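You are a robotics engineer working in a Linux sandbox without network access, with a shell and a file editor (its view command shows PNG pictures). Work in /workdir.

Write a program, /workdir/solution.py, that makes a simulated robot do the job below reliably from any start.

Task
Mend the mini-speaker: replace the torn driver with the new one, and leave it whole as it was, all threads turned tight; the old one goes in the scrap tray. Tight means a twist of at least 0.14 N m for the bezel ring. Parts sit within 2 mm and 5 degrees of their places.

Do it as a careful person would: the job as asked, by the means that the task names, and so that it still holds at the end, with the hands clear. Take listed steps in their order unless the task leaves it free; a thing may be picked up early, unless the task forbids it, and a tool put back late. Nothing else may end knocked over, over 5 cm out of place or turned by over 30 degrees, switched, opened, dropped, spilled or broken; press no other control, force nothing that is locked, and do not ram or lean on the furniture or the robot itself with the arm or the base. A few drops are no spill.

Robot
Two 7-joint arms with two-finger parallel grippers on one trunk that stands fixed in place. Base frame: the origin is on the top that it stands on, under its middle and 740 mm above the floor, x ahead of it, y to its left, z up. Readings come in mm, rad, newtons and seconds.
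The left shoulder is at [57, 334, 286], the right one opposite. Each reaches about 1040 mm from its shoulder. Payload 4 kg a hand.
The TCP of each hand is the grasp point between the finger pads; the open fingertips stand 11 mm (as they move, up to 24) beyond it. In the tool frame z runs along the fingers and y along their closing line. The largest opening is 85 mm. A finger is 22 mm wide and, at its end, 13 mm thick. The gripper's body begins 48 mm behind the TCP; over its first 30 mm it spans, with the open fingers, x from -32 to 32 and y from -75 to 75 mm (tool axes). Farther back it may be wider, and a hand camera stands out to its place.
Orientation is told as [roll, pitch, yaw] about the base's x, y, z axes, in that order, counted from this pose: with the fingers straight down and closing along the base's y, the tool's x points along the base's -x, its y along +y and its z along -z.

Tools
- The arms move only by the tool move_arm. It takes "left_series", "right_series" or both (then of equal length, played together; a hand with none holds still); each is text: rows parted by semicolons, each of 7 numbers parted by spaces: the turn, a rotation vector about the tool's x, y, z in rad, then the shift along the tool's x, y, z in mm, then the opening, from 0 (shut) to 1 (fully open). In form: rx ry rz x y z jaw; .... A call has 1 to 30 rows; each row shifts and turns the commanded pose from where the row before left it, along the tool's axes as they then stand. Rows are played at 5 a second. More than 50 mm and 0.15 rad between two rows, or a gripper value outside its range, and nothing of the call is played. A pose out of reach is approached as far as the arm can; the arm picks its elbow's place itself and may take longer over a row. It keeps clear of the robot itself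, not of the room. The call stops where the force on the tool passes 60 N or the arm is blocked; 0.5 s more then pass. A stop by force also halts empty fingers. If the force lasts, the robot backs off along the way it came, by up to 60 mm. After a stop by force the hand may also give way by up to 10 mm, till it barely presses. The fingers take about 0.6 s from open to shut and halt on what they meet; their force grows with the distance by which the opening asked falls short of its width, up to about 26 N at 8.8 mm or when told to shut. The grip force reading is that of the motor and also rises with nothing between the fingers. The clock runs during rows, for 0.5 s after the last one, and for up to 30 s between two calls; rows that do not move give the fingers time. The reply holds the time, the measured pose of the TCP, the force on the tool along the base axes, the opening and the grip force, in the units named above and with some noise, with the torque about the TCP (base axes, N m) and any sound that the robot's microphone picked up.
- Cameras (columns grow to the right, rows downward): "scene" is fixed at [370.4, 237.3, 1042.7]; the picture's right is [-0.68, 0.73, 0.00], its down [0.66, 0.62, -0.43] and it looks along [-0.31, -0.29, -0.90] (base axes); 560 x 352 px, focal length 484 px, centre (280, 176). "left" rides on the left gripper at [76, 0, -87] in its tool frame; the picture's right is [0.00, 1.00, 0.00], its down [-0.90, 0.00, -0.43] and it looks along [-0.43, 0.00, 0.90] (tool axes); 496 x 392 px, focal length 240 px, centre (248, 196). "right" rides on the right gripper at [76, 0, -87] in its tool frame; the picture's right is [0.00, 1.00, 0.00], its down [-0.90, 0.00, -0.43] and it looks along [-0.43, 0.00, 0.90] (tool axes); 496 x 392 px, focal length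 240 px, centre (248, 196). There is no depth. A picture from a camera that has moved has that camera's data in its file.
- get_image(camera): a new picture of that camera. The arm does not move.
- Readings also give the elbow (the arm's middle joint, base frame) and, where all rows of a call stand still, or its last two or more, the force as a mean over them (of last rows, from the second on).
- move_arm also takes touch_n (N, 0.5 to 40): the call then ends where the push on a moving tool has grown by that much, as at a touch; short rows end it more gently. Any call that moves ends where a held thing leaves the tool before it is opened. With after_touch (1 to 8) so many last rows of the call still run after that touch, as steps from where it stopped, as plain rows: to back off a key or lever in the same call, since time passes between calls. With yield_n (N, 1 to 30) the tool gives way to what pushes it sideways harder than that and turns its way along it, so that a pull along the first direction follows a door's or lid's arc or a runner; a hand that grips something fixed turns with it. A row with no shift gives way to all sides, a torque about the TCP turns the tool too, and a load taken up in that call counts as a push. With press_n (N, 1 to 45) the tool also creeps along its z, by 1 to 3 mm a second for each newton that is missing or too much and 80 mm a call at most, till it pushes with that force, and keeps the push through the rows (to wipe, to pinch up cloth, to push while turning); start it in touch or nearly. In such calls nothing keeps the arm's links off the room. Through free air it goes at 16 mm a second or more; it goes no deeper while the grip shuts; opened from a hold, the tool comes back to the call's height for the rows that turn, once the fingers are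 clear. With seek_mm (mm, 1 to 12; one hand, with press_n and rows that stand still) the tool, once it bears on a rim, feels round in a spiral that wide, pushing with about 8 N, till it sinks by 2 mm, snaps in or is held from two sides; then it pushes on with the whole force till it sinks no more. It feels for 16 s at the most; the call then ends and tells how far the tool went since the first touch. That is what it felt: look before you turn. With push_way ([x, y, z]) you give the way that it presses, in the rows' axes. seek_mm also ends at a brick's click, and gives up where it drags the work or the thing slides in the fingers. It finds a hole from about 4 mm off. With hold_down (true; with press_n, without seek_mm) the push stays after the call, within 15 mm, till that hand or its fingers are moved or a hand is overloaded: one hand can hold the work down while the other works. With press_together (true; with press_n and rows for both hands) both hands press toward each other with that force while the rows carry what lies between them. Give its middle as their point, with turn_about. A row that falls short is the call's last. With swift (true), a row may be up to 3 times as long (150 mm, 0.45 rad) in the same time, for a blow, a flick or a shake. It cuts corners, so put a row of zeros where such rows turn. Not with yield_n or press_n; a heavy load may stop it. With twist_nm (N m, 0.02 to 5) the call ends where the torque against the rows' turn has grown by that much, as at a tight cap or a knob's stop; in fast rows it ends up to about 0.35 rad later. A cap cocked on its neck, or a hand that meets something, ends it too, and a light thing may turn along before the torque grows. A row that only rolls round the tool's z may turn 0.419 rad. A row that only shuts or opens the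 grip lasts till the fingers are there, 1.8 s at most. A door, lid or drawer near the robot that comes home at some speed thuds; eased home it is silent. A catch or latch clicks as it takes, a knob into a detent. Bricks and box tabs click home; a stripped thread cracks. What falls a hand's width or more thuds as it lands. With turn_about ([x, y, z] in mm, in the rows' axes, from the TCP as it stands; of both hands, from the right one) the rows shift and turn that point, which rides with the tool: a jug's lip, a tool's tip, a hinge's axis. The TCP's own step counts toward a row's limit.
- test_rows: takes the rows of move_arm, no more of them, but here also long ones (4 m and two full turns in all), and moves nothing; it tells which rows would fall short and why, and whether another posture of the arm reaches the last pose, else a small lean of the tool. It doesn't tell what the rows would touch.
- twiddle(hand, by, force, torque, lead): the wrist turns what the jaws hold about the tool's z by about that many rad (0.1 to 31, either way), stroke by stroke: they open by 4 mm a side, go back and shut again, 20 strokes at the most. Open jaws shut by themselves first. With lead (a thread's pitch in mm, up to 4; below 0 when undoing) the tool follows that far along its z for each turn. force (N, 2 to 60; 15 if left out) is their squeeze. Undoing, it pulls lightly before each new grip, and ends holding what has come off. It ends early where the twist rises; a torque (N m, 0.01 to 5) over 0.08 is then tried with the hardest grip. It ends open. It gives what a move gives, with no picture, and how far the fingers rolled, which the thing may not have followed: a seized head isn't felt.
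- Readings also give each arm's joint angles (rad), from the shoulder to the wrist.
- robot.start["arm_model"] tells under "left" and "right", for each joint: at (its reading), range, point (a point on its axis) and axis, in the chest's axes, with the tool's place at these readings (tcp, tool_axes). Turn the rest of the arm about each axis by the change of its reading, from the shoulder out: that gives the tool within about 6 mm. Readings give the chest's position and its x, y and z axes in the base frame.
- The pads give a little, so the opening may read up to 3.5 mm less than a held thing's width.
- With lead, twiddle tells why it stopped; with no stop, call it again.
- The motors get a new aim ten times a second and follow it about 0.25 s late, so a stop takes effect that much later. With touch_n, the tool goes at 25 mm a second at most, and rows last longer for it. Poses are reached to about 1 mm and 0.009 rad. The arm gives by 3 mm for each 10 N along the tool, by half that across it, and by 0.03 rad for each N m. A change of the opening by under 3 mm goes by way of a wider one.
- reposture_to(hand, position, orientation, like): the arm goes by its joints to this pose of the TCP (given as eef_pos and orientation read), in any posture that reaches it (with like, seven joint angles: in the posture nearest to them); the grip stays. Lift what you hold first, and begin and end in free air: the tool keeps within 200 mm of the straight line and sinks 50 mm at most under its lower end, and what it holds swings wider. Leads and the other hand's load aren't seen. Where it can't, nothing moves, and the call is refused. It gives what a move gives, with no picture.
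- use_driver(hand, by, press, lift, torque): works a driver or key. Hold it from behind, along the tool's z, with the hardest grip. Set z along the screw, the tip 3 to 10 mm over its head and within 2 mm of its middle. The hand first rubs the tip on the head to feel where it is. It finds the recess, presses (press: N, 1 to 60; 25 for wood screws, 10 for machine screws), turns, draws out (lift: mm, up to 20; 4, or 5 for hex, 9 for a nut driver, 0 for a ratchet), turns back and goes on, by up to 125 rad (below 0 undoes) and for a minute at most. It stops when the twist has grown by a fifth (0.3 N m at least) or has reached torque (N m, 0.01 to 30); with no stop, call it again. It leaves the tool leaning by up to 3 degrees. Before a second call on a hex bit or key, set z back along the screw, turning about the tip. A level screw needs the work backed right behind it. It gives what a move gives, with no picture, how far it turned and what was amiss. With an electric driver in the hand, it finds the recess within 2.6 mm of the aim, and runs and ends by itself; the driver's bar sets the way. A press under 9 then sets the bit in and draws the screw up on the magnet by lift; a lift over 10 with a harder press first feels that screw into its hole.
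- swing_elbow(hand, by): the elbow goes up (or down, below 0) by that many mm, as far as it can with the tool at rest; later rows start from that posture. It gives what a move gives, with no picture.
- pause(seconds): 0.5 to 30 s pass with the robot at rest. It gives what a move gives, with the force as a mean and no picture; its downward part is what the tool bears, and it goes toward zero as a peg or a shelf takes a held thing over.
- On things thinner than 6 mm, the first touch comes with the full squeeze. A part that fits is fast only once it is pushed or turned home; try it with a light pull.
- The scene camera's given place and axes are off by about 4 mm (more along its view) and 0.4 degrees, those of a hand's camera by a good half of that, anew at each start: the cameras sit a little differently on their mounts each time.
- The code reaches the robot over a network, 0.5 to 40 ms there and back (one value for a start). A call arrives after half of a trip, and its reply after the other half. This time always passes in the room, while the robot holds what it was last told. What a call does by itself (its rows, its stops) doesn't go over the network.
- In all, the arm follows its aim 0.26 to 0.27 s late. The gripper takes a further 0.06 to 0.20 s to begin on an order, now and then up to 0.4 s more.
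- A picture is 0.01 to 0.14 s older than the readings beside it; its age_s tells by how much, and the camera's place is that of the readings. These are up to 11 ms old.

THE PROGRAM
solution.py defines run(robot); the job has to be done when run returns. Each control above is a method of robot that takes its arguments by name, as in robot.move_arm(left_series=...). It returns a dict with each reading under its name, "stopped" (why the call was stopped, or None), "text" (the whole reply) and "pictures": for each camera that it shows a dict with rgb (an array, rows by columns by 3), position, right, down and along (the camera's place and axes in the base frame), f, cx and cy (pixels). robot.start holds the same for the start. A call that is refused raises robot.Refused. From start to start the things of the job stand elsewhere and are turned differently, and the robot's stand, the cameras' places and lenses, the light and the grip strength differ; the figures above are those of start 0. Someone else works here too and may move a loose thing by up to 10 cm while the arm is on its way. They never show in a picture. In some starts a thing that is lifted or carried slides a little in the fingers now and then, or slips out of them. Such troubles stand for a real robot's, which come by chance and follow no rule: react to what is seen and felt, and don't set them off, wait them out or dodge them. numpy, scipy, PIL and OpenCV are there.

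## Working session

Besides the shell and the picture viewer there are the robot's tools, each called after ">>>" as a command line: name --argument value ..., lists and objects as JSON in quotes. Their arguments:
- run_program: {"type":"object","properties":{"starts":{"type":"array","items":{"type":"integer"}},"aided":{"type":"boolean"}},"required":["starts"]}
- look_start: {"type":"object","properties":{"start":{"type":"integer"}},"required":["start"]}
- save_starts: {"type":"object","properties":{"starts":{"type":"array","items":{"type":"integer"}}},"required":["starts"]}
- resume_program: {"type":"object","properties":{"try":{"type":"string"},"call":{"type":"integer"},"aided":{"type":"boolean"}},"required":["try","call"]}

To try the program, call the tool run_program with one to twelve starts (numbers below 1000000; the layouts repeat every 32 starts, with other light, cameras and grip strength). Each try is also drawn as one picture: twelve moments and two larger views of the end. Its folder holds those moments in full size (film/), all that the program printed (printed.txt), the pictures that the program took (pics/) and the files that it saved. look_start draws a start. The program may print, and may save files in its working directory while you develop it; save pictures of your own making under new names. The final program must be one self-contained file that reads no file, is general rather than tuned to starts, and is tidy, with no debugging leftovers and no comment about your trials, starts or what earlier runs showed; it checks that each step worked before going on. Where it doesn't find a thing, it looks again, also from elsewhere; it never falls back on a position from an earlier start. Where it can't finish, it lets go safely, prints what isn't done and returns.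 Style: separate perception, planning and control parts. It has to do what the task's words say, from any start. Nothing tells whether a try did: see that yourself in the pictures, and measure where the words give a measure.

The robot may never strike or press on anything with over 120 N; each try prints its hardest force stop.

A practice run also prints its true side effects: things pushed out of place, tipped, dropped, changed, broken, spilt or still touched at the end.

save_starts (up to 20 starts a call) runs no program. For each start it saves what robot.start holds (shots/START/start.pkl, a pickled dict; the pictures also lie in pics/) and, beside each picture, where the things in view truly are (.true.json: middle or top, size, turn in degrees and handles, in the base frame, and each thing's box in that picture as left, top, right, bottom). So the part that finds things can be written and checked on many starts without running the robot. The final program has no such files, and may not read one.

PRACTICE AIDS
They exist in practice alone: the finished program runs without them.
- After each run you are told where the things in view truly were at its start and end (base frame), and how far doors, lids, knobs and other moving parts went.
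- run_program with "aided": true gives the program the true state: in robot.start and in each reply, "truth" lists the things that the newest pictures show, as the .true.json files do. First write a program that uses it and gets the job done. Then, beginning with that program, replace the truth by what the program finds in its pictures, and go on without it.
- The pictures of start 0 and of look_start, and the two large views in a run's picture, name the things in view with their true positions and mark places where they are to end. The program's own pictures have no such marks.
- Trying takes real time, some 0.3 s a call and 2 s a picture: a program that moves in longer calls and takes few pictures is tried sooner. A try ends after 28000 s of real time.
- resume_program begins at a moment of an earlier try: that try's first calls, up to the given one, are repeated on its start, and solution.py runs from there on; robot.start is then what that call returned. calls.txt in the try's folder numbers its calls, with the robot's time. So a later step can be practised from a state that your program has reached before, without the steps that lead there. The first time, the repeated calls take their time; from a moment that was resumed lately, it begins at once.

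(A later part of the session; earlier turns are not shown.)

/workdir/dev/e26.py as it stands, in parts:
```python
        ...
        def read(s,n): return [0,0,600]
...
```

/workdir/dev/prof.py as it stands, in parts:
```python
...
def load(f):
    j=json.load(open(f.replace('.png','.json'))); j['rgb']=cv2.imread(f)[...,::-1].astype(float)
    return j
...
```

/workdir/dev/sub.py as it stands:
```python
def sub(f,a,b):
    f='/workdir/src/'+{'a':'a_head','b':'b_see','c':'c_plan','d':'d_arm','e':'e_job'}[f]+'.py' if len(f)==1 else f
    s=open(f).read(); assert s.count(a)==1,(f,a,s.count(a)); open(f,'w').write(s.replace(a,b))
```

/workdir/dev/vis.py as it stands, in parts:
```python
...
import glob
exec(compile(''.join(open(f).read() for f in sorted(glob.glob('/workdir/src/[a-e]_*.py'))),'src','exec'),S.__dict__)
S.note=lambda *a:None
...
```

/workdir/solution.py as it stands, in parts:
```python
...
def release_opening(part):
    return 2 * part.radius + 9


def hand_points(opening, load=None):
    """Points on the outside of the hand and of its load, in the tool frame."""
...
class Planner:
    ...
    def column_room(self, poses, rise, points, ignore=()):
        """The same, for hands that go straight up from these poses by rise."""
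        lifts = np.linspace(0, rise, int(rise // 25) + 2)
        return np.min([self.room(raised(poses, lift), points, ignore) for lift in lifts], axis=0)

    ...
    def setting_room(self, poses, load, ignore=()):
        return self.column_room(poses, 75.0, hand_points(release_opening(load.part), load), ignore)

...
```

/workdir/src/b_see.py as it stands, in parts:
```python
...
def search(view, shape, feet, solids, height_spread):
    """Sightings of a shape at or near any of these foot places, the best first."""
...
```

```bash
cd /workdir/dev && cat > ed54.py <<'EOF'
from sub import sub
sub('c','''        return self.column_room(poses, 75.0, hand_points(release_opening(load.part), load), ignore)
''','''        return self.column_room(poses, 110.0, hand_points(release_opening(load.part), load))
''')
sub('c','''    def setting_room(self, poses, load, ignore=()):''','''    def setting_room(self, poses, load):''')
EOF
python3 ed54.py; grep -n "setting_room" ../src/*.py; cat > final.py <<'EOF'
import re,glob,ast,collections,sys
s=''.join(open(f).read() for f in sorted(glob.glob('/workdir/src/[a-e]_*.py')))
s=re.sub(r'(?m)^ *note\(.*\)\n','',s)
out=sys.argv[1] if len(sys.argv)>1 else '/workdir/solution.py'
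open(out,'w').write(s); tree=ast.parse(s)
for i,l in enumerate(s.split('\n'),1):
    if len(l)>100 or l!=l.rstrip() or '_ST' in l: print('LINE',i,l)
words=collections.Counter(re.findall(r'\w+',s))
for n in ast.walk(tree):
    names=[]
    if isinstance(n,(ast.FunctionDef,ast.ClassDef)): names=[n.name]
    elif isinstance(n,ast.Name) and isinstance(n.ctx,ast.Store): names=[n.id]
    elif isinstance(n,ast.Attribute) and isinstance(n.ctx,ast.Store): names=[n.attr]
    elif isinstance(n,ast.alias): names=[n.asname or n.name]
    for x in names:
        if words[x]<2: print('UNUSED',x)
    if isinstance(n,ast.FunctionDef):
        loads={m.id for m in ast.walk(n) if isinstance(m,ast.Name) and isinstance(m.ctx,ast.Load)}
        for x in {m.id for m in ast.walk(n) if isinstance(m,ast.Name) and isinstance(m.ctx,ast.Store)}|{a.arg for a in n.args.args}:
            if x not in loads and x not in('_','self'): print('UNUSED LOCAL',n.name,x)
        if n.end_lineno-n.lineno>40: print('LONG',n.name,n.end_lineno-n.lineno)
print(len(s.split('\n')),'lines')
EOF
python3 final.py /workdir/dev/final_preview.py; python3 e26.py 3 100 31; python3 e26.py 2 100 70
```

```text
../src/c_plan.py:214:    def setting_room(self, poses, load):
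../src/c_plan.py:242:            room = self.setting_room(poses, load)
../src/c_plan.py:264:        return self.best_pose(poses, self.setting_room(poses, load), cost, "reach into the tray")
LINE 812 YAW_STEP = math.pi / 18
LINE 881         return np.arange(math.ceil(low / YAW_STEP), math.floor(high / YAW_STEP) + 1) * YAW_STEP
LINE 1623     MOST_STROKES = 30
LINE 1700         for _ in range(self.MOST_STROKES):
LINE 1715         for _ in range(self.MOST_STROKES):
LINE 1756     MOST_STEPS = 60
LINE 1787         for _ in range(self.MOST_STEPS):
UNUSED run
UNUSED LOCAL work name
1845 lines
  route [ -60.  -110.    39.8    0.     0.    -0.7] [ -8.97 147.56 127.8    0.     0.    -0.7 ] [11.51 40.  ] [  5.64 179.1 ] {'speaker': array([ -8.97, 147.56,   0.  ]), 'bezel ring': array([110., 150.,   0.]), 'mesh cap': array([210., 180.,   0.]), 'torn driver': array([ 139.56, -101.98,    5.88])}
      [('Block', array([-21.,   0.]), 12), ('TableMap', '', 18)]
      []
31 050_start102 sp [ -9. 148.] new [  10. -235.] tray [ 140. -102.] 0.2 | FAIL fit the new driver: there is no free way for the hand right
Counter({' there is no free way for the ': 1})
Counter({'ok': 1})
```

```bash
cd /workdir; cat dev/moves.py | head -30; python3 dev/moves.py 03 04 05 | cut -c1-120
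```

```text
import glob,pickle,sys,re,numpy as np
n=0
for f in sorted(f for a in sys.argv[1:] for f in glob.glob(f'runs/{a}*/log.pkl')):
    try: L=pickle.load(open(f,'rb'))
    except Exception as e: continue
    d=f[:-8]; notes=open(d+'/notes.txt').read()
    picks=[(float(m[1]),m[2]) for m in re.finditer(r'(\S+) picked (\w+ \w*)',notes)]
    n+=1; last={}
    for l in L:
        for t in l['truth']:
            nm=t['name']
            if 'centre' not in t or not any(k in nm for k in('body','bezel','cap','new d','torn d','tray')): continue
            c=np.array(t['centre'])
            if nm in last:
                t0,c0=last[nm]
                held=any(t0-15<=tp<=l['time'] and (p.split()[0] in nm or p.startswith('speaker') and 'body' in nm) for tp,p in picks)
                if np.linalg.norm(c-c0)>25 and c[2]<30 and c0[2]<30 and not held: print(d[5:],nm,t0,l['time'],c0,c,round(np.linalg.norm(c-c0)))
            last[nm]=(l['time'],c)
print(n,'runs')
030_start11 mesh cap 251.8 256.4 [ 170. -200.    5.] [ 160. -294.    5.] 95
030_start7 bezel ring 283.3 288.0 [219.  50.  15.] [268. 125.  15.] 90
030_start9 new driver 273.4 287.8 [ 131. -156.   14.] [ 129. -211.   14.] 55
032_start9 mesh cap 310.7 323.1 [181. -29.   5.] [133.  23.   5.] 71
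037_start14 mesh cap 345.1 356.9 [ -9. 130.   5.] [14. 39.  5.] 94
038_start14 new driver 121.1 125.6 [83. 99. 14.] [ 82. 136.  14.] 37
038_start18 bezel ring 204.2 224.9 [190. -91.  15.] [222. -11.  15.] 86
041_start20 mesh cap 341.1 346.2 [ 70. 160.   5.] [ 98. 248.   5.] 92
042_start2 mesh cap 261.9 280.4 [ 190. -100.    5.] [230. -84.   5.] 43
042_start4 mesh cap 327.1 340.2 [  78. -240.    5.] [  25. -270.    5.] 61
042_start5 mesh cap 393.2 405.5 [  61. -238.    5.] [ 144. -258.    5.] 85
042_start8 mesh cap 334.2 339.4 [241.  10.   5.] [201. -73.   5.] 92
042_start9 mesh cap 374.3 380.6 [ 191. -100.    5.] [202. -33.   5.] 68
043_start20 mini-speaker body 212.5 241.0 [  5. 192.  27.] [230. 254.  27.] 233
043_start20 scrap tray 212.5 241.0 [182. 121.  14.] [247.  98.  14.] 69
044_start68 new driver 262.9 274.6 [88. 56. 14.] [142. 132.  14.] 93
049_start113 mini-speaker body 152.9 192.3 [  13. -139.   27.] [  33. -121.   27.] 27
049_start118 new driver 302.6 315.3 [ 82. 175.  14.] [140. 204.  14.] 65
049_start121 new driver 257.4 268.9 [ 11. 210.  14.] [ 29. 140.  14.] 72
125 runs
```

```bash
cd /workdir; cat > dev/e27.py <<'EOF'
import glob,re,sys,numpy as np
n=0;looks=0
for f in sorted([f for a in sys.argv[1:] for f in glob.glob(f'runs/{a}*')]):
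    try: L=open(f+'/notes.txt').read().split('\n')
    except OSError: continue
    k=[i for i,l in enumerate(L) if 'done fit the new' in l]
    if not k: continue
    n+=1; tray=None; last=None; o=[]
    for i,l in enumerate(L):
        m=re.search(r'tray \[(.*?)\]',l)
        if m: tray=np.array(m[1].split(),float)
        m=re.search(r'torn \[(.*?)\]',l)
        if m: last=np.array(m[1].split(),float)
        if i>k[0] and ' look ' in l:
            looks+=1
            if 'torn LOST' in l: o.append(l.split()[0]+':LOST')
            elif np.linalg.norm(last[:2]-tray)>28: o.append('%s:%s/%s'%(l.split()[0],last,tray))
    if o: print(f,len(o),o[:5])
print(n,looks)
EOF
python3 dev/e27.py 04 05
```

```text
runs/042_start9 4 ['479.9:[ 73.9 153.9   4. ]/[ 92. 110.]', '483.8:[ 73.9 153.9   4. ]/[ 92. 110.]', '495.5:[ 73.9 153.9   4. ]/[ 92. 110.]', '515.2:[ 73.9 153.9   4. ]/[ 92. 110.]']
runs/043_start48 3 ['545.9:[ 92.6 115.7   4. ]/[120. 109.]', '593.4:[ 92.6 115.7   4. ]/[120. 109.]', '600.8:[ 92.6 115.7   4. ]/[120. 109.]']
83 1144
```

```bash
cd /workdir/dev && cat > ed55.py <<'EOF'
from sub import sub
sub('e','''            except Setback:
                setbacks += 1
                if setbacks > self.MOST_SETBACKS:
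                    raise
''','''            except Setback as setback:
                setbacks += 1
                if setbacks > self.MOST_SETBACKS:
                    raise
                print(f"Setback in the step '{name}': {setback}.")
''')
EOF
python3 ed55.py; python3 final.py /workdir/dev/final_preview.py | grep -v -e YAW_STEP -e MOST_ST; sed -n '/^class World/,/^MARGIN/p' final_preview.py
```

```text
UNUSED run
1846 lines
class World:
    """What is known about the things on the table; each new picture corrects it."""

    def __init__(self):
        self.stack = [TORN_DRIVER, CAP, RING]              # on the speaker, from below
        self.places = {SPEAKER: None, NEW_DRIVER: None}    # feet of the loose things, if known
        self.misfits = {}          # parts that missed their seats, with how far they are off
        self.refused = None        # the part that has last failed to go into its seat
        self.ring_fast = True      # whether the ring is on its thread
        self.tray = None
        self.table = TableMap()
        self.idle_arm = []

    def take_up(self, part):
        self.places.pop(part, None)
        if part in self.stack:
            self.stack.remove(part)

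    def put(self, part, foot):
        """Notes that a part stands loose with its foot here, or with None that it is lost."""
        self.take_up(part)
        self.misfits.pop(part, None)
        self.places[part] = foot

    def note_refusal(self, part):
        """If a part twice fails to go into its seat, the one beneath counts as a misfit."""
        if part is self.refused and self.stack:
            self.misfits[self.stack[-1]] = np.zeros(3)
        self.refused = None if part is self.refused else part

    def height_of(self, part):
        if part is not SPEAKER:
            return part.height
        return self.stack[-1].seat + self.stack[-1].height if self.stack else NECK_HEIGHT

    def holder_of(self, part):
        """The thing on the table that a part is found by: the speaker, or the part itself."""
        return SPEAKER if part in self.stack else part

    def seat_of(self, part):
        return np.append(self.places[SPEAKER][:2], part.seat)

    def foot_of(self, part):
        if self.holder_of(part) is SPEAKER:
            return self.seat_of(part) + self.misfits.get(part, 0.0)
        return self.places[part]

    def is_lost(self, part):
        return part in self.places and self.places[part] is None

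    def shapes_of(self, part):
        """How a thing may look, the likeliest first."""
        if part is not SPEAKER:
            return [SHAPES[part]]
        shapes = [SHAPES[part], OPEN_BODY] if RING in self.stack else [OPEN_BODY, SHAPES[part]]
        return shapes if RING in self.misfits or self.is_lost(RING) else shapes[:1]

    def solids(self, ignore=()):
        solids = [Cylinder(foot[:2], part.radius, foot[2] + self.height_of(part))
                  for part, foot in self.places.items() if foot is not None and part not in ignore]
        return [*ROBOT_BODY, *solids, *([self.tray] if self.tray else [])]

    def obstacles(self, ignore=()):
        return [*self.solids(ignore), self.table, *self.idle_arm]

    def in_tray(self, part):
        foot = self.places.get(part)
        return foot is not None and self.tray is not None and self.tray.inset(foot) > 15

    def floor(self, centre, span):
        """Places on the table or in the tray, within span of a centre."""
        places = grid_around(centre, span, 2.5).reshape(-1, 2)
        inside = self.tray.inset(places) > 0 if self.tray else np.zeros(len(places))
        return np.column_stack([places, TRAY_FLOOR * inside])

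    def sight(self, view, part, feet, height_spread, least_fit):
        """The part's foot, if it is seen standing free near one of these places."""
        solids = self.solids([part])
        for shape in self.shapes_of(part):
            for foot, quality in search(view, shape, feet, solids, height_spread):
                free = all(solid.gap(foot) > part.radius - 12 for solid in solids)
                if quality > least_fit and free:
                    return foot
        return find_rust(view, feet) if part is TORN_DRIVER else None

    def fit_on_speaker(self, view, part):
        """The best sighting of a part near its seat, with its foot told from that seat."""
        seat = self.seat_of(part)
        shape, solids = SEATED_SHAPES[part], self.solids([SPEAKER])
        sightings = [measure(view, shape, np.append(spot, part.seat), solids, 1.5)
                     for spot in grid_around(seat, 5.0, 5.0).reshape(-1, 2)]
        return max((Sighting(foot - seat, quality - 0.02 * distance(foot, seat))
                    for foot, quality in sightings), key=lambda sighting: sighting.quality)

    def may_have_fallen_in(self, part):
        """Whether a part is lost whose seat on the speaker was free."""
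        seat_is_free = self.height_of(SPEAKER) <= part.seat + part.lead_in
        return part is not SPEAKER and self.is_lost(part) and seat_is_free

    def check_seat(self, view, part):
        """Notes how a part sits on the speaker. Unless it is seen there closely, it is lost."""
        self.put(part, None)
        speaker = self.places[SPEAKER]
        if speaker is None or np.linalg.norm(view.camera.position - speaker) > CLOSE_VIEW:
            return
        offset, quality = self.fit_on_speaker(view, part)
        beneath = self.fit_on_speaker(view, self.stack[-1]).quality if self.stack else 0.0
        if quality > max(beneath, FAIR_FIT):
            self.take_up(part)
            self.stack.append(part)
            self.ring_fast |= part is RING
            if math.hypot(*offset[:2]) > SEAT_TOLERANCE or offset[2] > 2.5:
                self.misfits[part] = offset

    def follow(self, view, part, height_spread):
        """Corrects a part's place from a view, and tells whether it shows there."""
        foot = self.places[part]
        if foot is not None:
            top = Cylinder(foot, part.radius, foot[2] + self.height_of(part)).top_rim()
            in_sight = view.sees(top, self.solids([part])).mean()
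            if in_sight < 0.3:
                return False
            foot = self.sight(view, part, self.floor(foot, 10.0), height_spread, FAIR_FIT)
            if foot is None and in_sight < 0.9:
                return False
        if foot is None:
            foot = self.sight(view, part, self.floor(*WORK_AREA), height_spread, GOOD_FIT)
        self.places[part] = foot
        return foot is not None

    def update(self, view, calibrated):
        """Corrects the places from a view, and returns the things that it shows."""
        seen = set()
        tray = find_tray(view, [solid for solid in self.solids() if solid is not self.tray])
        if tray:
            self.tray = tray
            seen.add(TRAY)
        for part in sorted(self.places, key=lambda part: part is not SPEAKER):
            if self.may_have_fallen_in(part):
                self.check_seat(view, part)
                if part in self.stack or self.is_lost(SPEAKER):
                    continue
            on_thread = part is SPEAKER and RING in self.stack
            if self.follow(view, part, 6.0 if not calibrated else 2.0 if on_thread else 0.05):
                seen.add(part)
        self.table.note(view, self.solids(), self.tray)
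        return seen


# =============================================================================
# Planning
# =============================================================================

MARGIN = 10.0         # room that is wanted between hand and surroundings
```

```bash
cd /workdir && python3 dev/final.py && wc -l solution.py && python3 -c "import ast;ast.parse(open('solution.py').read());print('ok')" && grep -n "note(\|open(\|truth\|pickle" solution.py | head
```

```text
LINE 812 YAW_STEP = math.pi / 18
LINE 881         return np.arange(math.ceil(low / YAW_STEP), math.floor(high / YAW_STEP) + 1) * YAW_STEP
LINE 1623     MOST_STROKES = 30
LINE 1700         for _ in range(self.MOST_STROKES):
LINE 1715         for _ in range(self.MOST_STROKES):
LINE 1756     MOST_STEPS = 60
LINE 1787         for _ in range(self.MOST_STEPS):
UNUSED run
1846 lines
1845 solution.py
ok
608:    def note(self, view, solids, tray):
801:        self.table.note(view, self.solids(), self.tray)
```

>>> run_program --starts '[123,124,125,126,127,128,129,130,131,132,133,134]'

```text
start 123: the program ran to its end; ended at 505 s after 434 calls; force stops 0; side effects: none; picture: runs/051_start123/film.png
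truly, at the start (base frame, mm): new driver middle [155.0, -85.0, 14.0], turned 83.0 degrees; mesh cap middle [72.0, -96.0, 68.0], turned -129.0 degrees; bezel ring middle [72.0, -96.0, 61.0], turned -129.0 degrees; can scrap top [120.0, 110.0, 4.0], turned -90.0 degrees; lid middle [550.0, -480.0, 153.0], turned -70.0 degrees; leaflet middle [350.0, -96.0, 133.0], turned -86.0 degrees; penetrating oil can middle [550.0, -480.0, 81.0], turned -70.0 degrees
truly, at the end (base frame, mm): mini-speaker body middle [71.0, -103.0, 27.0], turned -134.0 degrees; new driver middle [71.0, -103.0, 53.0], turned -3.0 degrees; mesh cap middle [71.0, -103.0, 68.0], turned -139.0 degrees; bezel ring middle [71.0, -103.0, 61.0], turned 1.0 degrees; torn driver middle [118.0, 105.0, 18.0], turned -68.0 degrees; can scrap top [120.0, 110.0, 4.0], turned -90.0 degrees; scrap tray middle [120.0, 110.0, 14.0], turned -90.0 degrees; leaflet middle [350.0, -96.0, 133.0], turned -86.0 degrees; lid middle [550.0, -480.0, 153.0], turned -70.0 degrees; penetrating oil can middle [550.0, -480.0, 81.0], turned -70.0 degrees

start 124: the program ran to its end; ended at 548 s after 451 calls; force stops 0; side effects: none; picture: runs/051_start124/film.png
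truly, at the start (base frame, mm): mini-speaker body middle [127.0, -28.0, 27.0], turned -131.0 degrees; new driver middle [30.0, -98.0, 14.0], turned 147.0 degrees; mesh cap middle [127.0, -28.0, 68.0], turned -131.0 degrees; bezel ring middle [127.0, -28.0, 61.0], turned -131.0 degrees; torn driver middle [127.0, -28.0, 53.0], turned -131.0 degrees; can scrap top [70.0, 160.0, 4.0], turned -90.0 degrees; lid middle [500.0, -430.0, 153.0], turned -70.0 degrees; leaflet middle [387.0, 56.0, 133.0], turned -106.0 degrees; penetrating oil can middle [500.0, -430.0, 81.0], turned -70.0 degrees; glue bottle middle [500.0, 370.0, 88.0], turned -90.0 degrees
truly, at the end (base frame, mm): mini-speaker body middle [149.0, -32.0, 27.0], turned -134.0 degrees; new driver middle [149.0, -32.0, 53.0], turned 91.0 degrees; mesh cap middle [148.0, -32.0, 68.0], turned 84.0 degrees; bezel ring middle [149.0, -32.0, 61.0], turned 10.0 degrees; torn driver middle [66.0, 153.0, 18.0], turned -121.0 degrees; can scrap top [70.0, 160.0, 4.0], turned -90.0 degrees; leaflet middle [387.0, 56.0, 133.0], turned -106.0 degrees; scrap tray middle [70.0, 160.0, 14.0], turned -90.0 degrees; lid middle [500.0, -430.0, 153.0], turned -70.0 degrees; penetrating oil can middle [500.0, -430.0, 81.0], turned -70.0 degrees
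truly, parts that move: electric cross screwdriver shaft turns from 0 (shut) to 360 (open) degrees: -0 at the start, -0 to -0 on the way, -0 at the end

start 125: the program ran to its end; ended at 514 s after 429 calls; force stops 0; side effects: none; picture: runs/051_start125/film.png
truly, at the start (base frame, mm): mini-speaker body middle [91.0, -92.0, 27.0], turned -37.0 degrees; new driver middle [43.0, -234.0, 14.0], turned -118.0 degrees; mesh cap middle [91.0, -92.0, 68.0], turned -37.0 degrees; bezel ring middle [91.0, -92.0, 61.0], turned -37.0 degrees; torn driver middle [91.0, -92.0, 53.0], turned -37.0 degrees; can scrap top [70.0, 160.0, 4.0], turned -90.0 degrees; lid middle [500.0, -430.0, 153.0], turned -70.0 degrees; penetrating oil can middle [500.0, -430.0, 81.0], turned -70.0 degrees; leaflet middle [346.0, -131.0, 133.0], turned -107.0 degrees
truly, at the end (base frame, mm): mini-speaker body middle [91.0, -98.0, 27.0], turned -41.0 degrees; new driver middle [91.0, -98.0, 53.0], turned -12.0 degrees; mesh cap middle [92.0, -98.0, 68.0], turned 10.0 degrees; bezel ring middle [91.0, -98.0, 61.0], turned 43.0 degrees; torn driver middle [73.0, 150.0, 18.0], turned 37.0 degrees; can scrap top [70.0, 160.0, 4.0], turned -90.0 degrees; leaflet middle [346.0, -131.0, 133.0], turned -107.0 degrees; lid middle [500.0, -430.0, 153.0], turned -70.0 degrees; scrap tray middle [70.0, 160.0, 14.0], turned -90.0 degrees; penetrating oil can middle [500.0, -430.0, 81.0], turned -70.0 degrees

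start 126: the program ran to its end; ended at 536 s after 474 calls; force stops 0; side effects: none; picture: runs/051_start126/film.png
truly, at the start (base frame, mm): mini-speaker body middle [120.0, -150.0, 27.0], turned -152.0 degrees; new driver middle [115.0, 9.0, 14.0], turned 109.0 degrees; mesh cap middle [120.0, -150.0, 68.0], turned -152.0 degrees; bezel ring middle [120.0, -150.0, 61.0], turned -152.0 degrees; torn driver middle [120.0, -150.0, 53.0], turned -152.0 degrees; can scrap top [120.0, 160.0, 4.0], turned -90.0 degrees; lid middle [550.0, -430.0, 153.0], turned -70.0 degrees; penetrating oil can middle [550.0, -430.0, 81.0], turned -70.0 degrees; leaflet middle [413.0, 24.0, 133.0], turned -82.0 degrees
truly, at the end (base frame, mm): mini-speaker body middle [122.0, -160.0, 27.0], turned -154.0 degrees; new driver middle [122.0, -159.0, 53.0], turned 102.0 degrees; mesh cap middle [122.0, -160.0, 68.0], turned -114.0 degrees; bezel ring middle [122.0, -160.0, 61.0], turned -23.0 degrees; torn driver middle [123.0, 152.0, 18.0], turned -96.0 degrees; can scrap top [120.0, 160.0, 4.0], turned -90.0 degrees; lid middle [550.0, -430.0, 153.0], turned -70.0 degrees; leaflet middle [413.0, 24.0, 133.0], turned -82.0 degrees; scrap tray middle [120.0, 160.0, 14.0], turned -90.0 degrees; penetrating oil can middle [550.0, -430.0, 81.0], turned -70.0 degrees
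truly, parts that move: way bar (green end pushed in: it drives in; red: o slides from -5 (shut) to 5 (open) mm: 5 at the start, 5 to 5 on the way, 5 at the end
Setback in the step 'fit the new driver': the fingers did not close on the new driver.

start 127: the program ran to its end; ended at 569 s after 500 calls; force stops 0; side effects: none; picture: runs/051_start127/film.png
truly, at the start (base frame, mm): mini-speaker body middle [94.0, -169.0, 27.0], turned -72.0 degrees; new driver middle [183.0, -157.0, 14.0], turned -165.0 degrees; mesh cap middle [94.0, -169.0, 68.0], turned -72.0 degrees; bezel ring middle [94.0, -169.0, 61.0], turned -72.0 degrees; can scrap top [120.0, 110.0, 4.0], turned -90.0 degrees; lid middle [550.0, -480.0, 153.0], turned -70.0 degrees; penetrating oil can middle [550.0, -480.0, 81.0], turned -70.0 degrees; leaflet middle [390.0, 51.0, 133.0], turned -96.0 degrees
truly, at the end (base frame, mm): mini-speaker body middle [94.0, -176.0, 27.0], turned -75.0 degrees; new driver middle [94.0, -176.0, 53.0], turned -151.0 degrees; mesh cap middle [94.0, -176.0, 68.0], turned -71.0 degrees; bezel ring middle [94.0, -176.0, 61.0], turned -19.0 degrees; torn driver middle [121.0, 110.0, 18.0], turned -75.0 degrees; can scrap top [120.0, 110.0, 4.0], turned -90.0 degrees; scrap tray middle [120.0, 110.0, 14.0], turned -90.0 degrees; lid middle [550.0, -480.0, 153.0], turned -70.0 degrees; leaflet middle [390.0, 51.0, 133.0], turned -96.0 degrees; penetrating oil can middle [550.0, -480.0, 81.0], turned -70.0 degrees
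Setback in the step 'fit the mesh cap': the mesh cap slipped from the fingers.

start 128: the program ran to its end; ended at 518 s after 439 calls; force stops 0; side effects: none; picture: runs/051_start128/film.png
truly, at the start (base frame, mm): mini-speaker body middle [116.0, 34.0, 27.0], turned 92.0 degrees; new driver middle [38.0, 110.0, 14.0], turned -72.0 degrees; mesh cap middle [116.0, 34.0, 68.0], turned 92.0 degrees; bezel ring middle [116.0, 34.0, 61.0], turned 92.0 degrees; torn driver middle [116.0, 34.0, 53.0], turned 92.0 degrees; can scrap top [30.0, -160.0, 4.0], turned 90.0 degrees
truly, at the end (base frame, mm): mini-speaker body middle [136.0, 42.0, 27.0], turned 90.0 degrees; new driver middle [135.0, 42.0, 53.0], turned -96.0 degrees; mesh cap middle [136.0, 42.0, 68.0], turned 90.0 degrees; bezel ring middle [136.0, 42.0, 61.0], turned 142.0 degrees; torn driver middle [34.0, -146.0, 18.0], turned 85.0 degrees; can scrap top [30.0, -160.0, 4.0], turned 90.0 degrees; scrap tray middle [30.0, -160.0, 14.0], turned 90.0 degrees; leaflet middle [-216.0, -76.0, 133.0], turned 87.0 degrees
truly, parts that move: electric cross screwdriver shaft turns from 0 (shut) to 360 (open) degrees: -0 at the start, -0 to -0 on the way, -0 at the end

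start 129: the program ran to its end; ended at 555 s after 479 calls; force stops 0; side effects: none; picture: runs/051_start129/film.png
truly, at the start (base frame, mm): mini-speaker body middle [108.0, -10.0, 27.0], turned 31.0 degrees; new driver middle [7.0, 211.0, 14.0], turned 72.0 degrees; mesh cap middle [108.0, -10.0, 68.0], turned 31.0 degrees; bezel ring middle [108.0, -10.0, 61.0], turned 31.0 degrees; torn driver middle [108.0, -10.0, 53.0], turned 31.0 degrees; can scrap top [30.0, -160.0, 4.0], turned 90.0 degrees
truly, at the end (base frame, mm): mini-speaker body middle [138.0, -10.0, 27.0], turned 29.0 degrees; new driver middle [138.0, -10.0, 53.0], turned 71.0 degrees; mesh cap middle [139.0, -10.0, 68.0], turned 29.0 degrees; bezel ring middle [138.0, -10.0, 61.0], turned -178.0 degrees; torn driver middle [31.0, -148.0, 18.0], turned 23.0 degrees; can scrap top [30.0, -160.0, 4.0], turned 90.0 degrees; scrap tray middle [30.0, -160.0, 14.0], turned 90.0 degrees; leaflet middle [-275.0, -65.0, 133.0], turned 78.0 degrees

start 130: the program ran to its end; ended at 592 s after 547 calls; force stops 0; side effects: none; picture: runs/051_start130/film.png
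truly, at the start (base frame, mm): mini-speaker body middle [152.0, -214.0, 27.0], turned -71.0 degrees; new driver middle [54.0, -155.0, 14.0], turned -167.0 degrees; mesh cap middle [152.0, -214.0, 68.0], turned -71.0 degrees; bezel ring middle [152.0, -214.0, 61.0], turned -71.0 degrees; torn driver middle [152.0, -214.0, 53.0], turned -71.0 degrees; can scrap top [120.0, 110.0, 4.0], turned -90.0 degrees; leaflet middle [422.0, -28.0, 133.0], turned -71.0 degrees; lid middle [550.0, -480.0, 153.0], turned -70.0 degrees; penetrating oil can middle [550.0, -480.0, 81.0], turned -70.0 degrees; scrap tray middle [120.0, 110.0, 14.0], turned -90.0 degrees
truly, at the end (base frame, mm): mini-speaker body middle [171.0, -214.0, 27.0], turned -75.0 degrees; new driver middle [171.0, -214.0, 53.0], turned -169.0 degrees; mesh cap middle [171.0, -215.0, 68.0], turned -121.0 degrees; bezel ring middle [171.0, -214.0, 61.0], turned -16.0 degrees; torn driver middle [120.0, 110.0, 18.0], turned -73.0 degrees; can scrap top [120.0, 110.0, 4.0], turned -90.0 degrees; leaflet middle [422.0, -28.0, 133.0], turned -71.0 degrees; lid middle [550.0, -480.0, 153.0], turned -70.0 degrees; scrap tray middle [120.0, 110.0, 14.0], turned -90.0 degrees; penetrating oil can middle [550.0, -480.0, 81.0], turned -70.0 degrees

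start 131: the program ran to its end; ended at 500 s after 414 calls; force stops 0; side effects: none; picture: runs/051_start131/film.png
truly, at the start (base frame, mm): mini-speaker body middle [127.0, -137.0, 27.0], turned -114.0 degrees; new driver middle [214.0, -43.0, 14.0], turned 87.0 degrees; mesh cap middle [127.0, -137.0, 68.0], turned -114.0 degrees; bezel ring middle [127.0, -137.0, 61.0], turned -114.0 degrees; lid middle [550.0, -480.0, 153.0], turned -70.0 degrees; leaflet middle [445.0, 12.0, 133.0], turned -106.0 degrees; penetrating oil can middle [550.0, -480.0, 81.0], turned -70.0 degrees
truly, at the end (base frame, mm): mini-speaker body middle [128.0, -147.0, 27.0], turned -119.0 degrees; new driver middle [128.0, -147.0, 53.0], turned 82.0 degrees; mesh cap middle [128.0, -147.0, 68.0], turned -139.0 degrees; bezel ring middle [128.0, -147.0, 61.0], turned -44.0 degrees; scrap tray middle [120.0, 110.0, 14.0], turned -90.0 degrees; lid middle [550.0, -480.0, 153.0], turned -70.0 degrees; leaflet middle [445.0, 12.0, 133.0], turned -106.0 degrees; penetrating oil can middle [550.0, -480.0, 81.0], turned -70.0 degrees

start 132: the program ran to its end; ended at 506 s after 427 calls; force stops 0; side effects: none; picture: runs/051_start132/film.png
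truly, at the start (base frame, mm): mini-speaker body middle [145.0, -67.0, 27.0], turned 76.0 degrees; new driver middle [88.0, 56.0, 14.0], turned 126.0 degrees; mesh cap middle [145.0, -67.0, 68.0], turned 76.0 degrees; bezel ring middle [145.0, -67.0, 61.0], turned 76.0 degrees; torn driver middle [145.0, -67.0, 53.0], turned 76.0 degrees; can scrap top [18.0, -133.0, 4.0], turned 94.0 degrees
truly, at the end (base frame, mm): mini-speaker body middle [145.0, -80.0, 27.0], turned 75.0 degrees; new driver middle [145.0, -79.0, 53.0], turned 23.0 degrees; mesh cap middle [144.0, -79.0, 68.0], turned 35.0 degrees; bezel ring middle [145.0, -80.0, 61.0], turned -154.0 degrees; torn driver middle [19.0, -131.0, 18.0], turned 78.0 degrees; can scrap top [18.0, -133.0, 4.0], turned 94.0 degrees; scrap tray middle [18.0, -133.0, 14.0], turned 94.0 degrees; leaflet middle [-241.0, -59.0, 133.0], turned 77.0 degrees

start 133: the program ran to its end; ended at 518 s after 435 calls; force stops 0; side effects: none; picture: runs/051_start133/film.png
truly, at the start (base frame, mm): new driver middle [110.0, -213.0, 14.0], turned -146.0 degrees; mesh cap middle [101.0, -96.0, 68.0], turned -124.0 degrees; bezel ring middle [101.0, -96.0, 61.0], turned -124.0 degrees; can scrap top [120.0, 110.0, 4.0], turned -90.0 degrees; leaflet middle [422.0, -55.0, 133.0], turned -88.0 degrees; lid middle [550.0, -480.0, 153.0], turned -70.0 degrees; penetrating oil can middle [550.0, -480.0, 81.0], turned -70.0 degrees; scrap tray middle [120.0, 110.0, 14.0], turned -90.0 degrees; glue bottle middle [550.0, 320.0, 88.0], turned -90.0 degrees; cross screwdriver middle [250.0, 369.0, 101.0], turned -90.0 degrees
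truly, at the end (base frame, mm): mini-speaker body middle [106.0, -106.0, 27.0], turned -125.0 degrees; new driver middle [106.0, -106.0, 53.0], turned 171.0 degrees; mesh cap middle [106.0, -105.0, 68.0], turned -134.0 degrees; bezel ring middle [106.0, -106.0, 61.0], turned -90.0 degrees; torn driver middle [117.0, 106.0, 18.0], turned 179.0 degrees; can scrap top [120.0, 110.0, 4.0], turned -90.0 degrees; scrap tray middle [120.0, 110.0, 14.0], turned -90.0 degrees; leaflet middle [422.0, -55.0, 133.0], turned -88.0 degrees; lid middle [550.0, -480.0, 153.0], turned -70.0 degrees; penetrating oil can middle [550.0, -480.0, 81.0], turned -70.0 degrees
truly, parts that move: way bar (green end pushed in: it drives in; red: o slides from -5 (shut) to 5 (open) mm: 5 at the start, 5 to 5 on the way, 5 at the end

start 134: the program ran to its end; ended at 539 s after 451 calls; force stops 0; side effects: none; picture: runs/051_start134/film.png
truly, at the start (base frame, mm): mini-speaker body middle [109.0, 17.0, 27.0], turned -72.0 degrees; new driver middle [116.0, -184.0, 14.0], turned 8.0 degrees; mesh cap middle [109.0, 17.0, 68.0], turned -72.0 degrees; bezel ring middle [109.0, 17.0, 61.0], turned -72.0 degrees; torn driver middle [109.0, 17.0, 53.0], turned -72.0 degrees; can scrap top [70.0, 160.0, 4.0], turned -90.0 degrees; glue bottle middle [500.0, 370.0, 88.0], turned -90.0 degrees; leaflet middle [297.0, -112.0, 133.0], turned -83.0 degrees; cross screwdriver middle [200.0, 419.0, 101.0], turned -90.0 degrees; lid middle [500.0, -430.0, 153.0], turned -70.0 degrees; electric cross screwdriver middle [199.0, 503.0, 159.0], turned -90.0 degrees; way bar (green end pushed in: it drives in; red: o middle [194.0, 503.0, 108.0], slid to 5.0 (shut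 -5.0, open 5.0); penetrating oil can middle [500.0, -430.0, 81.0], turned -70.0 degrees
truly, at the end (base frame, mm): mini-speaker body middle [131.0, 14.0, 27.0], turned -73.0 degrees; new driver middle [131.0, 14.0, 53.0], turned 6.0 degrees; mesh cap middle [131.0, 14.0, 68.0], turned 137.0 degrees; bezel ring middle [131.0, 14.0, 61.0], turned 48.0 degrees; torn driver middle [73.0, 151.0, 18.0], turned -66.0 degrees; can scrap top [70.0, 160.0, 4.0], turned -90.0 degrees; leaflet middle [297.0, -112.0, 133.0], turned -83.0 degrees; scrap tray middle [70.0, 160.0, 14.0], turned -90.0 degrees; lid middle [500.0, -430.0, 153.0], turned -70.0 degrees; penetrating oil can middle [500.0, -430.0, 81.0], turned -70.0 degrees; cross screwdriver middle [200.0, 419.0, 101.0], turned -90.0 degrees
truly, parts that move: way bar (green end pushed in: it drives in; red: o slides from -5 (shut) to 5 (open) mm: 5 at the start, 5 to 5 on the way, 5 at the end; electric cross screwdriver shaft turns from 0 (shut) to 360 (open) degrees: -0 at the start, -0 to -0 on the way, -0 at the end
```

View /workdir/runs/051_start131/film.png

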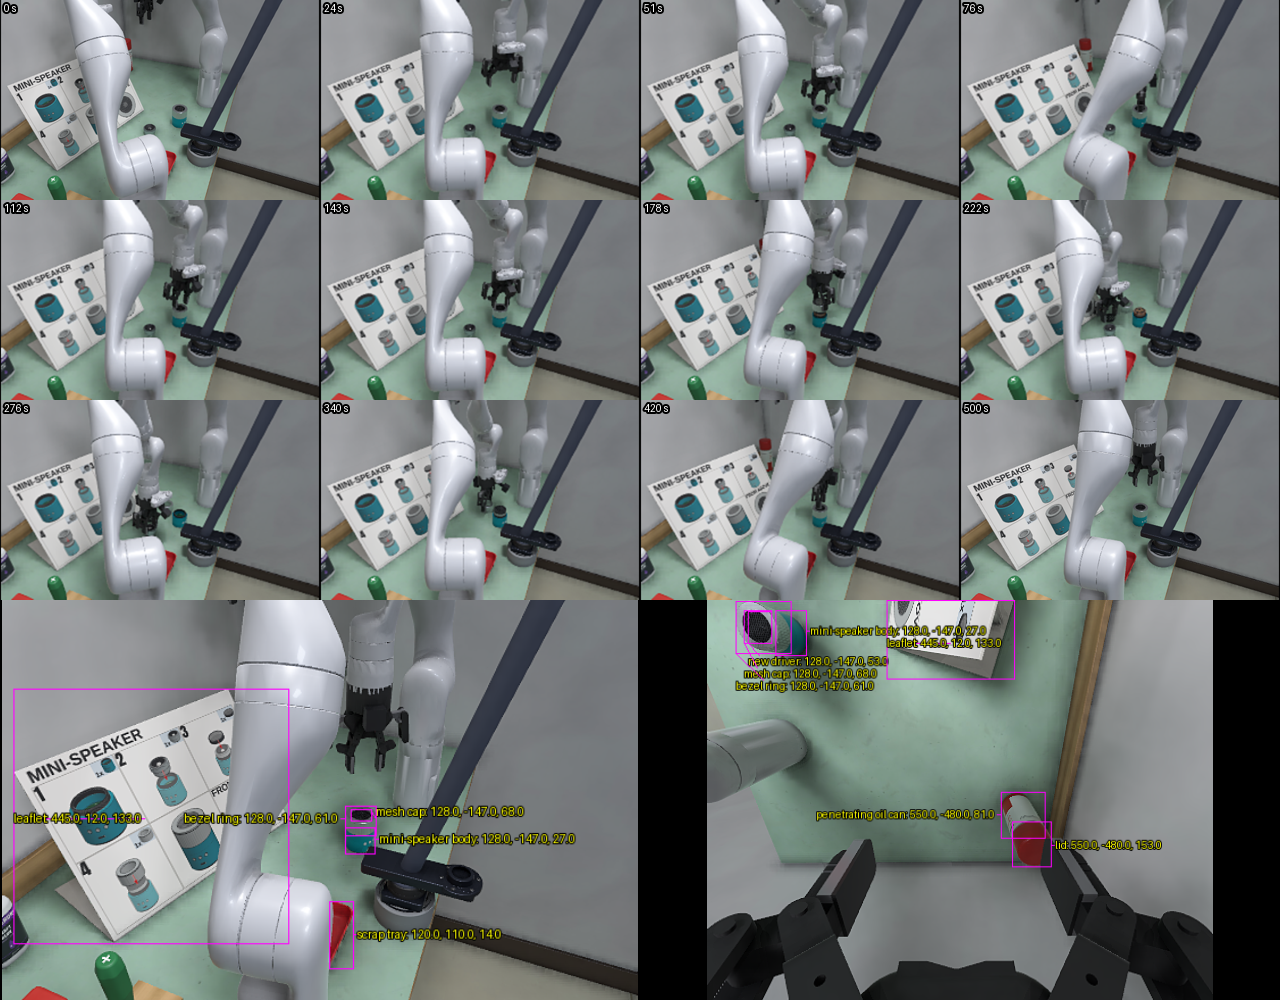

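```bash
cd /workdir && for d in runs/051_start*; do echo "== $d: $(wc -c < $d/printed.txt)"; cat $d/printed.txt; done; ls runs/051_start131 runs/051_start131/film; ls runs/051_start131/pics | tail -8; tail -12 runs/051_start131/calls.txt | cut -c1-220
```

```text
== runs/051_start123: 0
== runs/051_start124: 0
== runs/051_start125: 0
== runs/051_start126: 87
Setback in the step 'fit the new driver': the fingers did not close on the new driver.
== runs/051_start127: 79
Setback in the step 'fit the mesh cap': the mesh cap slipped from the fingers.
== runs/051_start128: 0
== runs/051_start129: 0
== runs/051_start130: 0
== runs/051_start131: 0
== runs/051_start132: 0
== runs/051_start133: 0
== runs/051_start134: 0
runs/051_start131:
calls.txt
film
film.png
pics
printed.txt
solution.py

runs/051_start131/film:
00_0s.png
01_24s.png
02_51s.png
03_76s.png
04_112s.png
05_143s.png
06_178s.png
07_222s.png
08_276s.png
09_340s.png
10_420s.png
11_500s.png
359_left.json
359_left.png
374_left.json
374_left.png
391_left.json
391_left.png
413_left.json
413_left.png
403 489.2 s move_arm
404 490.0 s move_arm
405 490.8 s move_arm
406 491.8 s move_arm
407 492.6 s move_arm
408 493.3 s move_arm
409 494.1 s move_arm
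410 494.9 s move_arm
411 496.0 s move_arm
412 497.2 s move_arm
413 498.4 s move_arm
414 499.6 s move_arm
```

```bash
cd /workdir && ls runs/051_start131/pics | head -100; python3 - <<'E'
from PIL import Image, ImageDraw
import glob, os, json, numpy as np
fs=sorted(glob.glob('runs/051_start131/film/*_*.png')+glob.glob('runs/051_start131/pics/*.png'))
print(len(fs))
E
```

```text
000_left.json
000_left.png
000_right.json
000_right.png
000_scene.json
000_scene.png
008_left.json
008_left.png
012_left.json
012_left.png
016_left.json
016_left.png
021_left.json
021_left.png
024_left.json
024_left.png
028_left.json
028_left.png
032_left.json
032_left.png
034_left.json
034_left.png
039_left.json
039_left.png
072_left.json
072_left.png
092_left.json
092_left.png
111_left.json
111_left.png
133_left.json
133_left.png
178_left.json
178_left.png
184_left.json
184_left.png
207_left.json
207_left.png
212_left.json
212_left.png
226_left.json
226_left.png
244_left.json
244_left.png
250_left.json
250_left.png
261_left.json
261_left.png
281_left.json
281_left.png
286_left.json
286_left.png
298_left.json
298_left.png
314_left.json
314_left.png
319_left.json
319_left.png
330_left.json
330_left.png
355_left.json
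355_left.png
359_left.json
359_left.png
374_left.json
374_left.png
391_left.json
391_left.png
413_left.json
413_left.png
47
```

```bash
cd /workdir && python3 - <<'E'
from PIL import Image, ImageDraw
names=['184','207','212','226','244','250','355','391','413']
W,H=496,392
im=Image.new('RGB',(W*3,H*3))
for i,n in enumerate(names):
    p=Image.open(f'runs/051_start131/pics/{n}_left.png').convert('RGB')
    ImageDraw.Draw(p).text((4,4),n,fill=(255,255,0))
    im.paste(p,((i%3)*W,(i//3)*H))
im.save('dev/m131.png')
E
```

```text
(no output)
```

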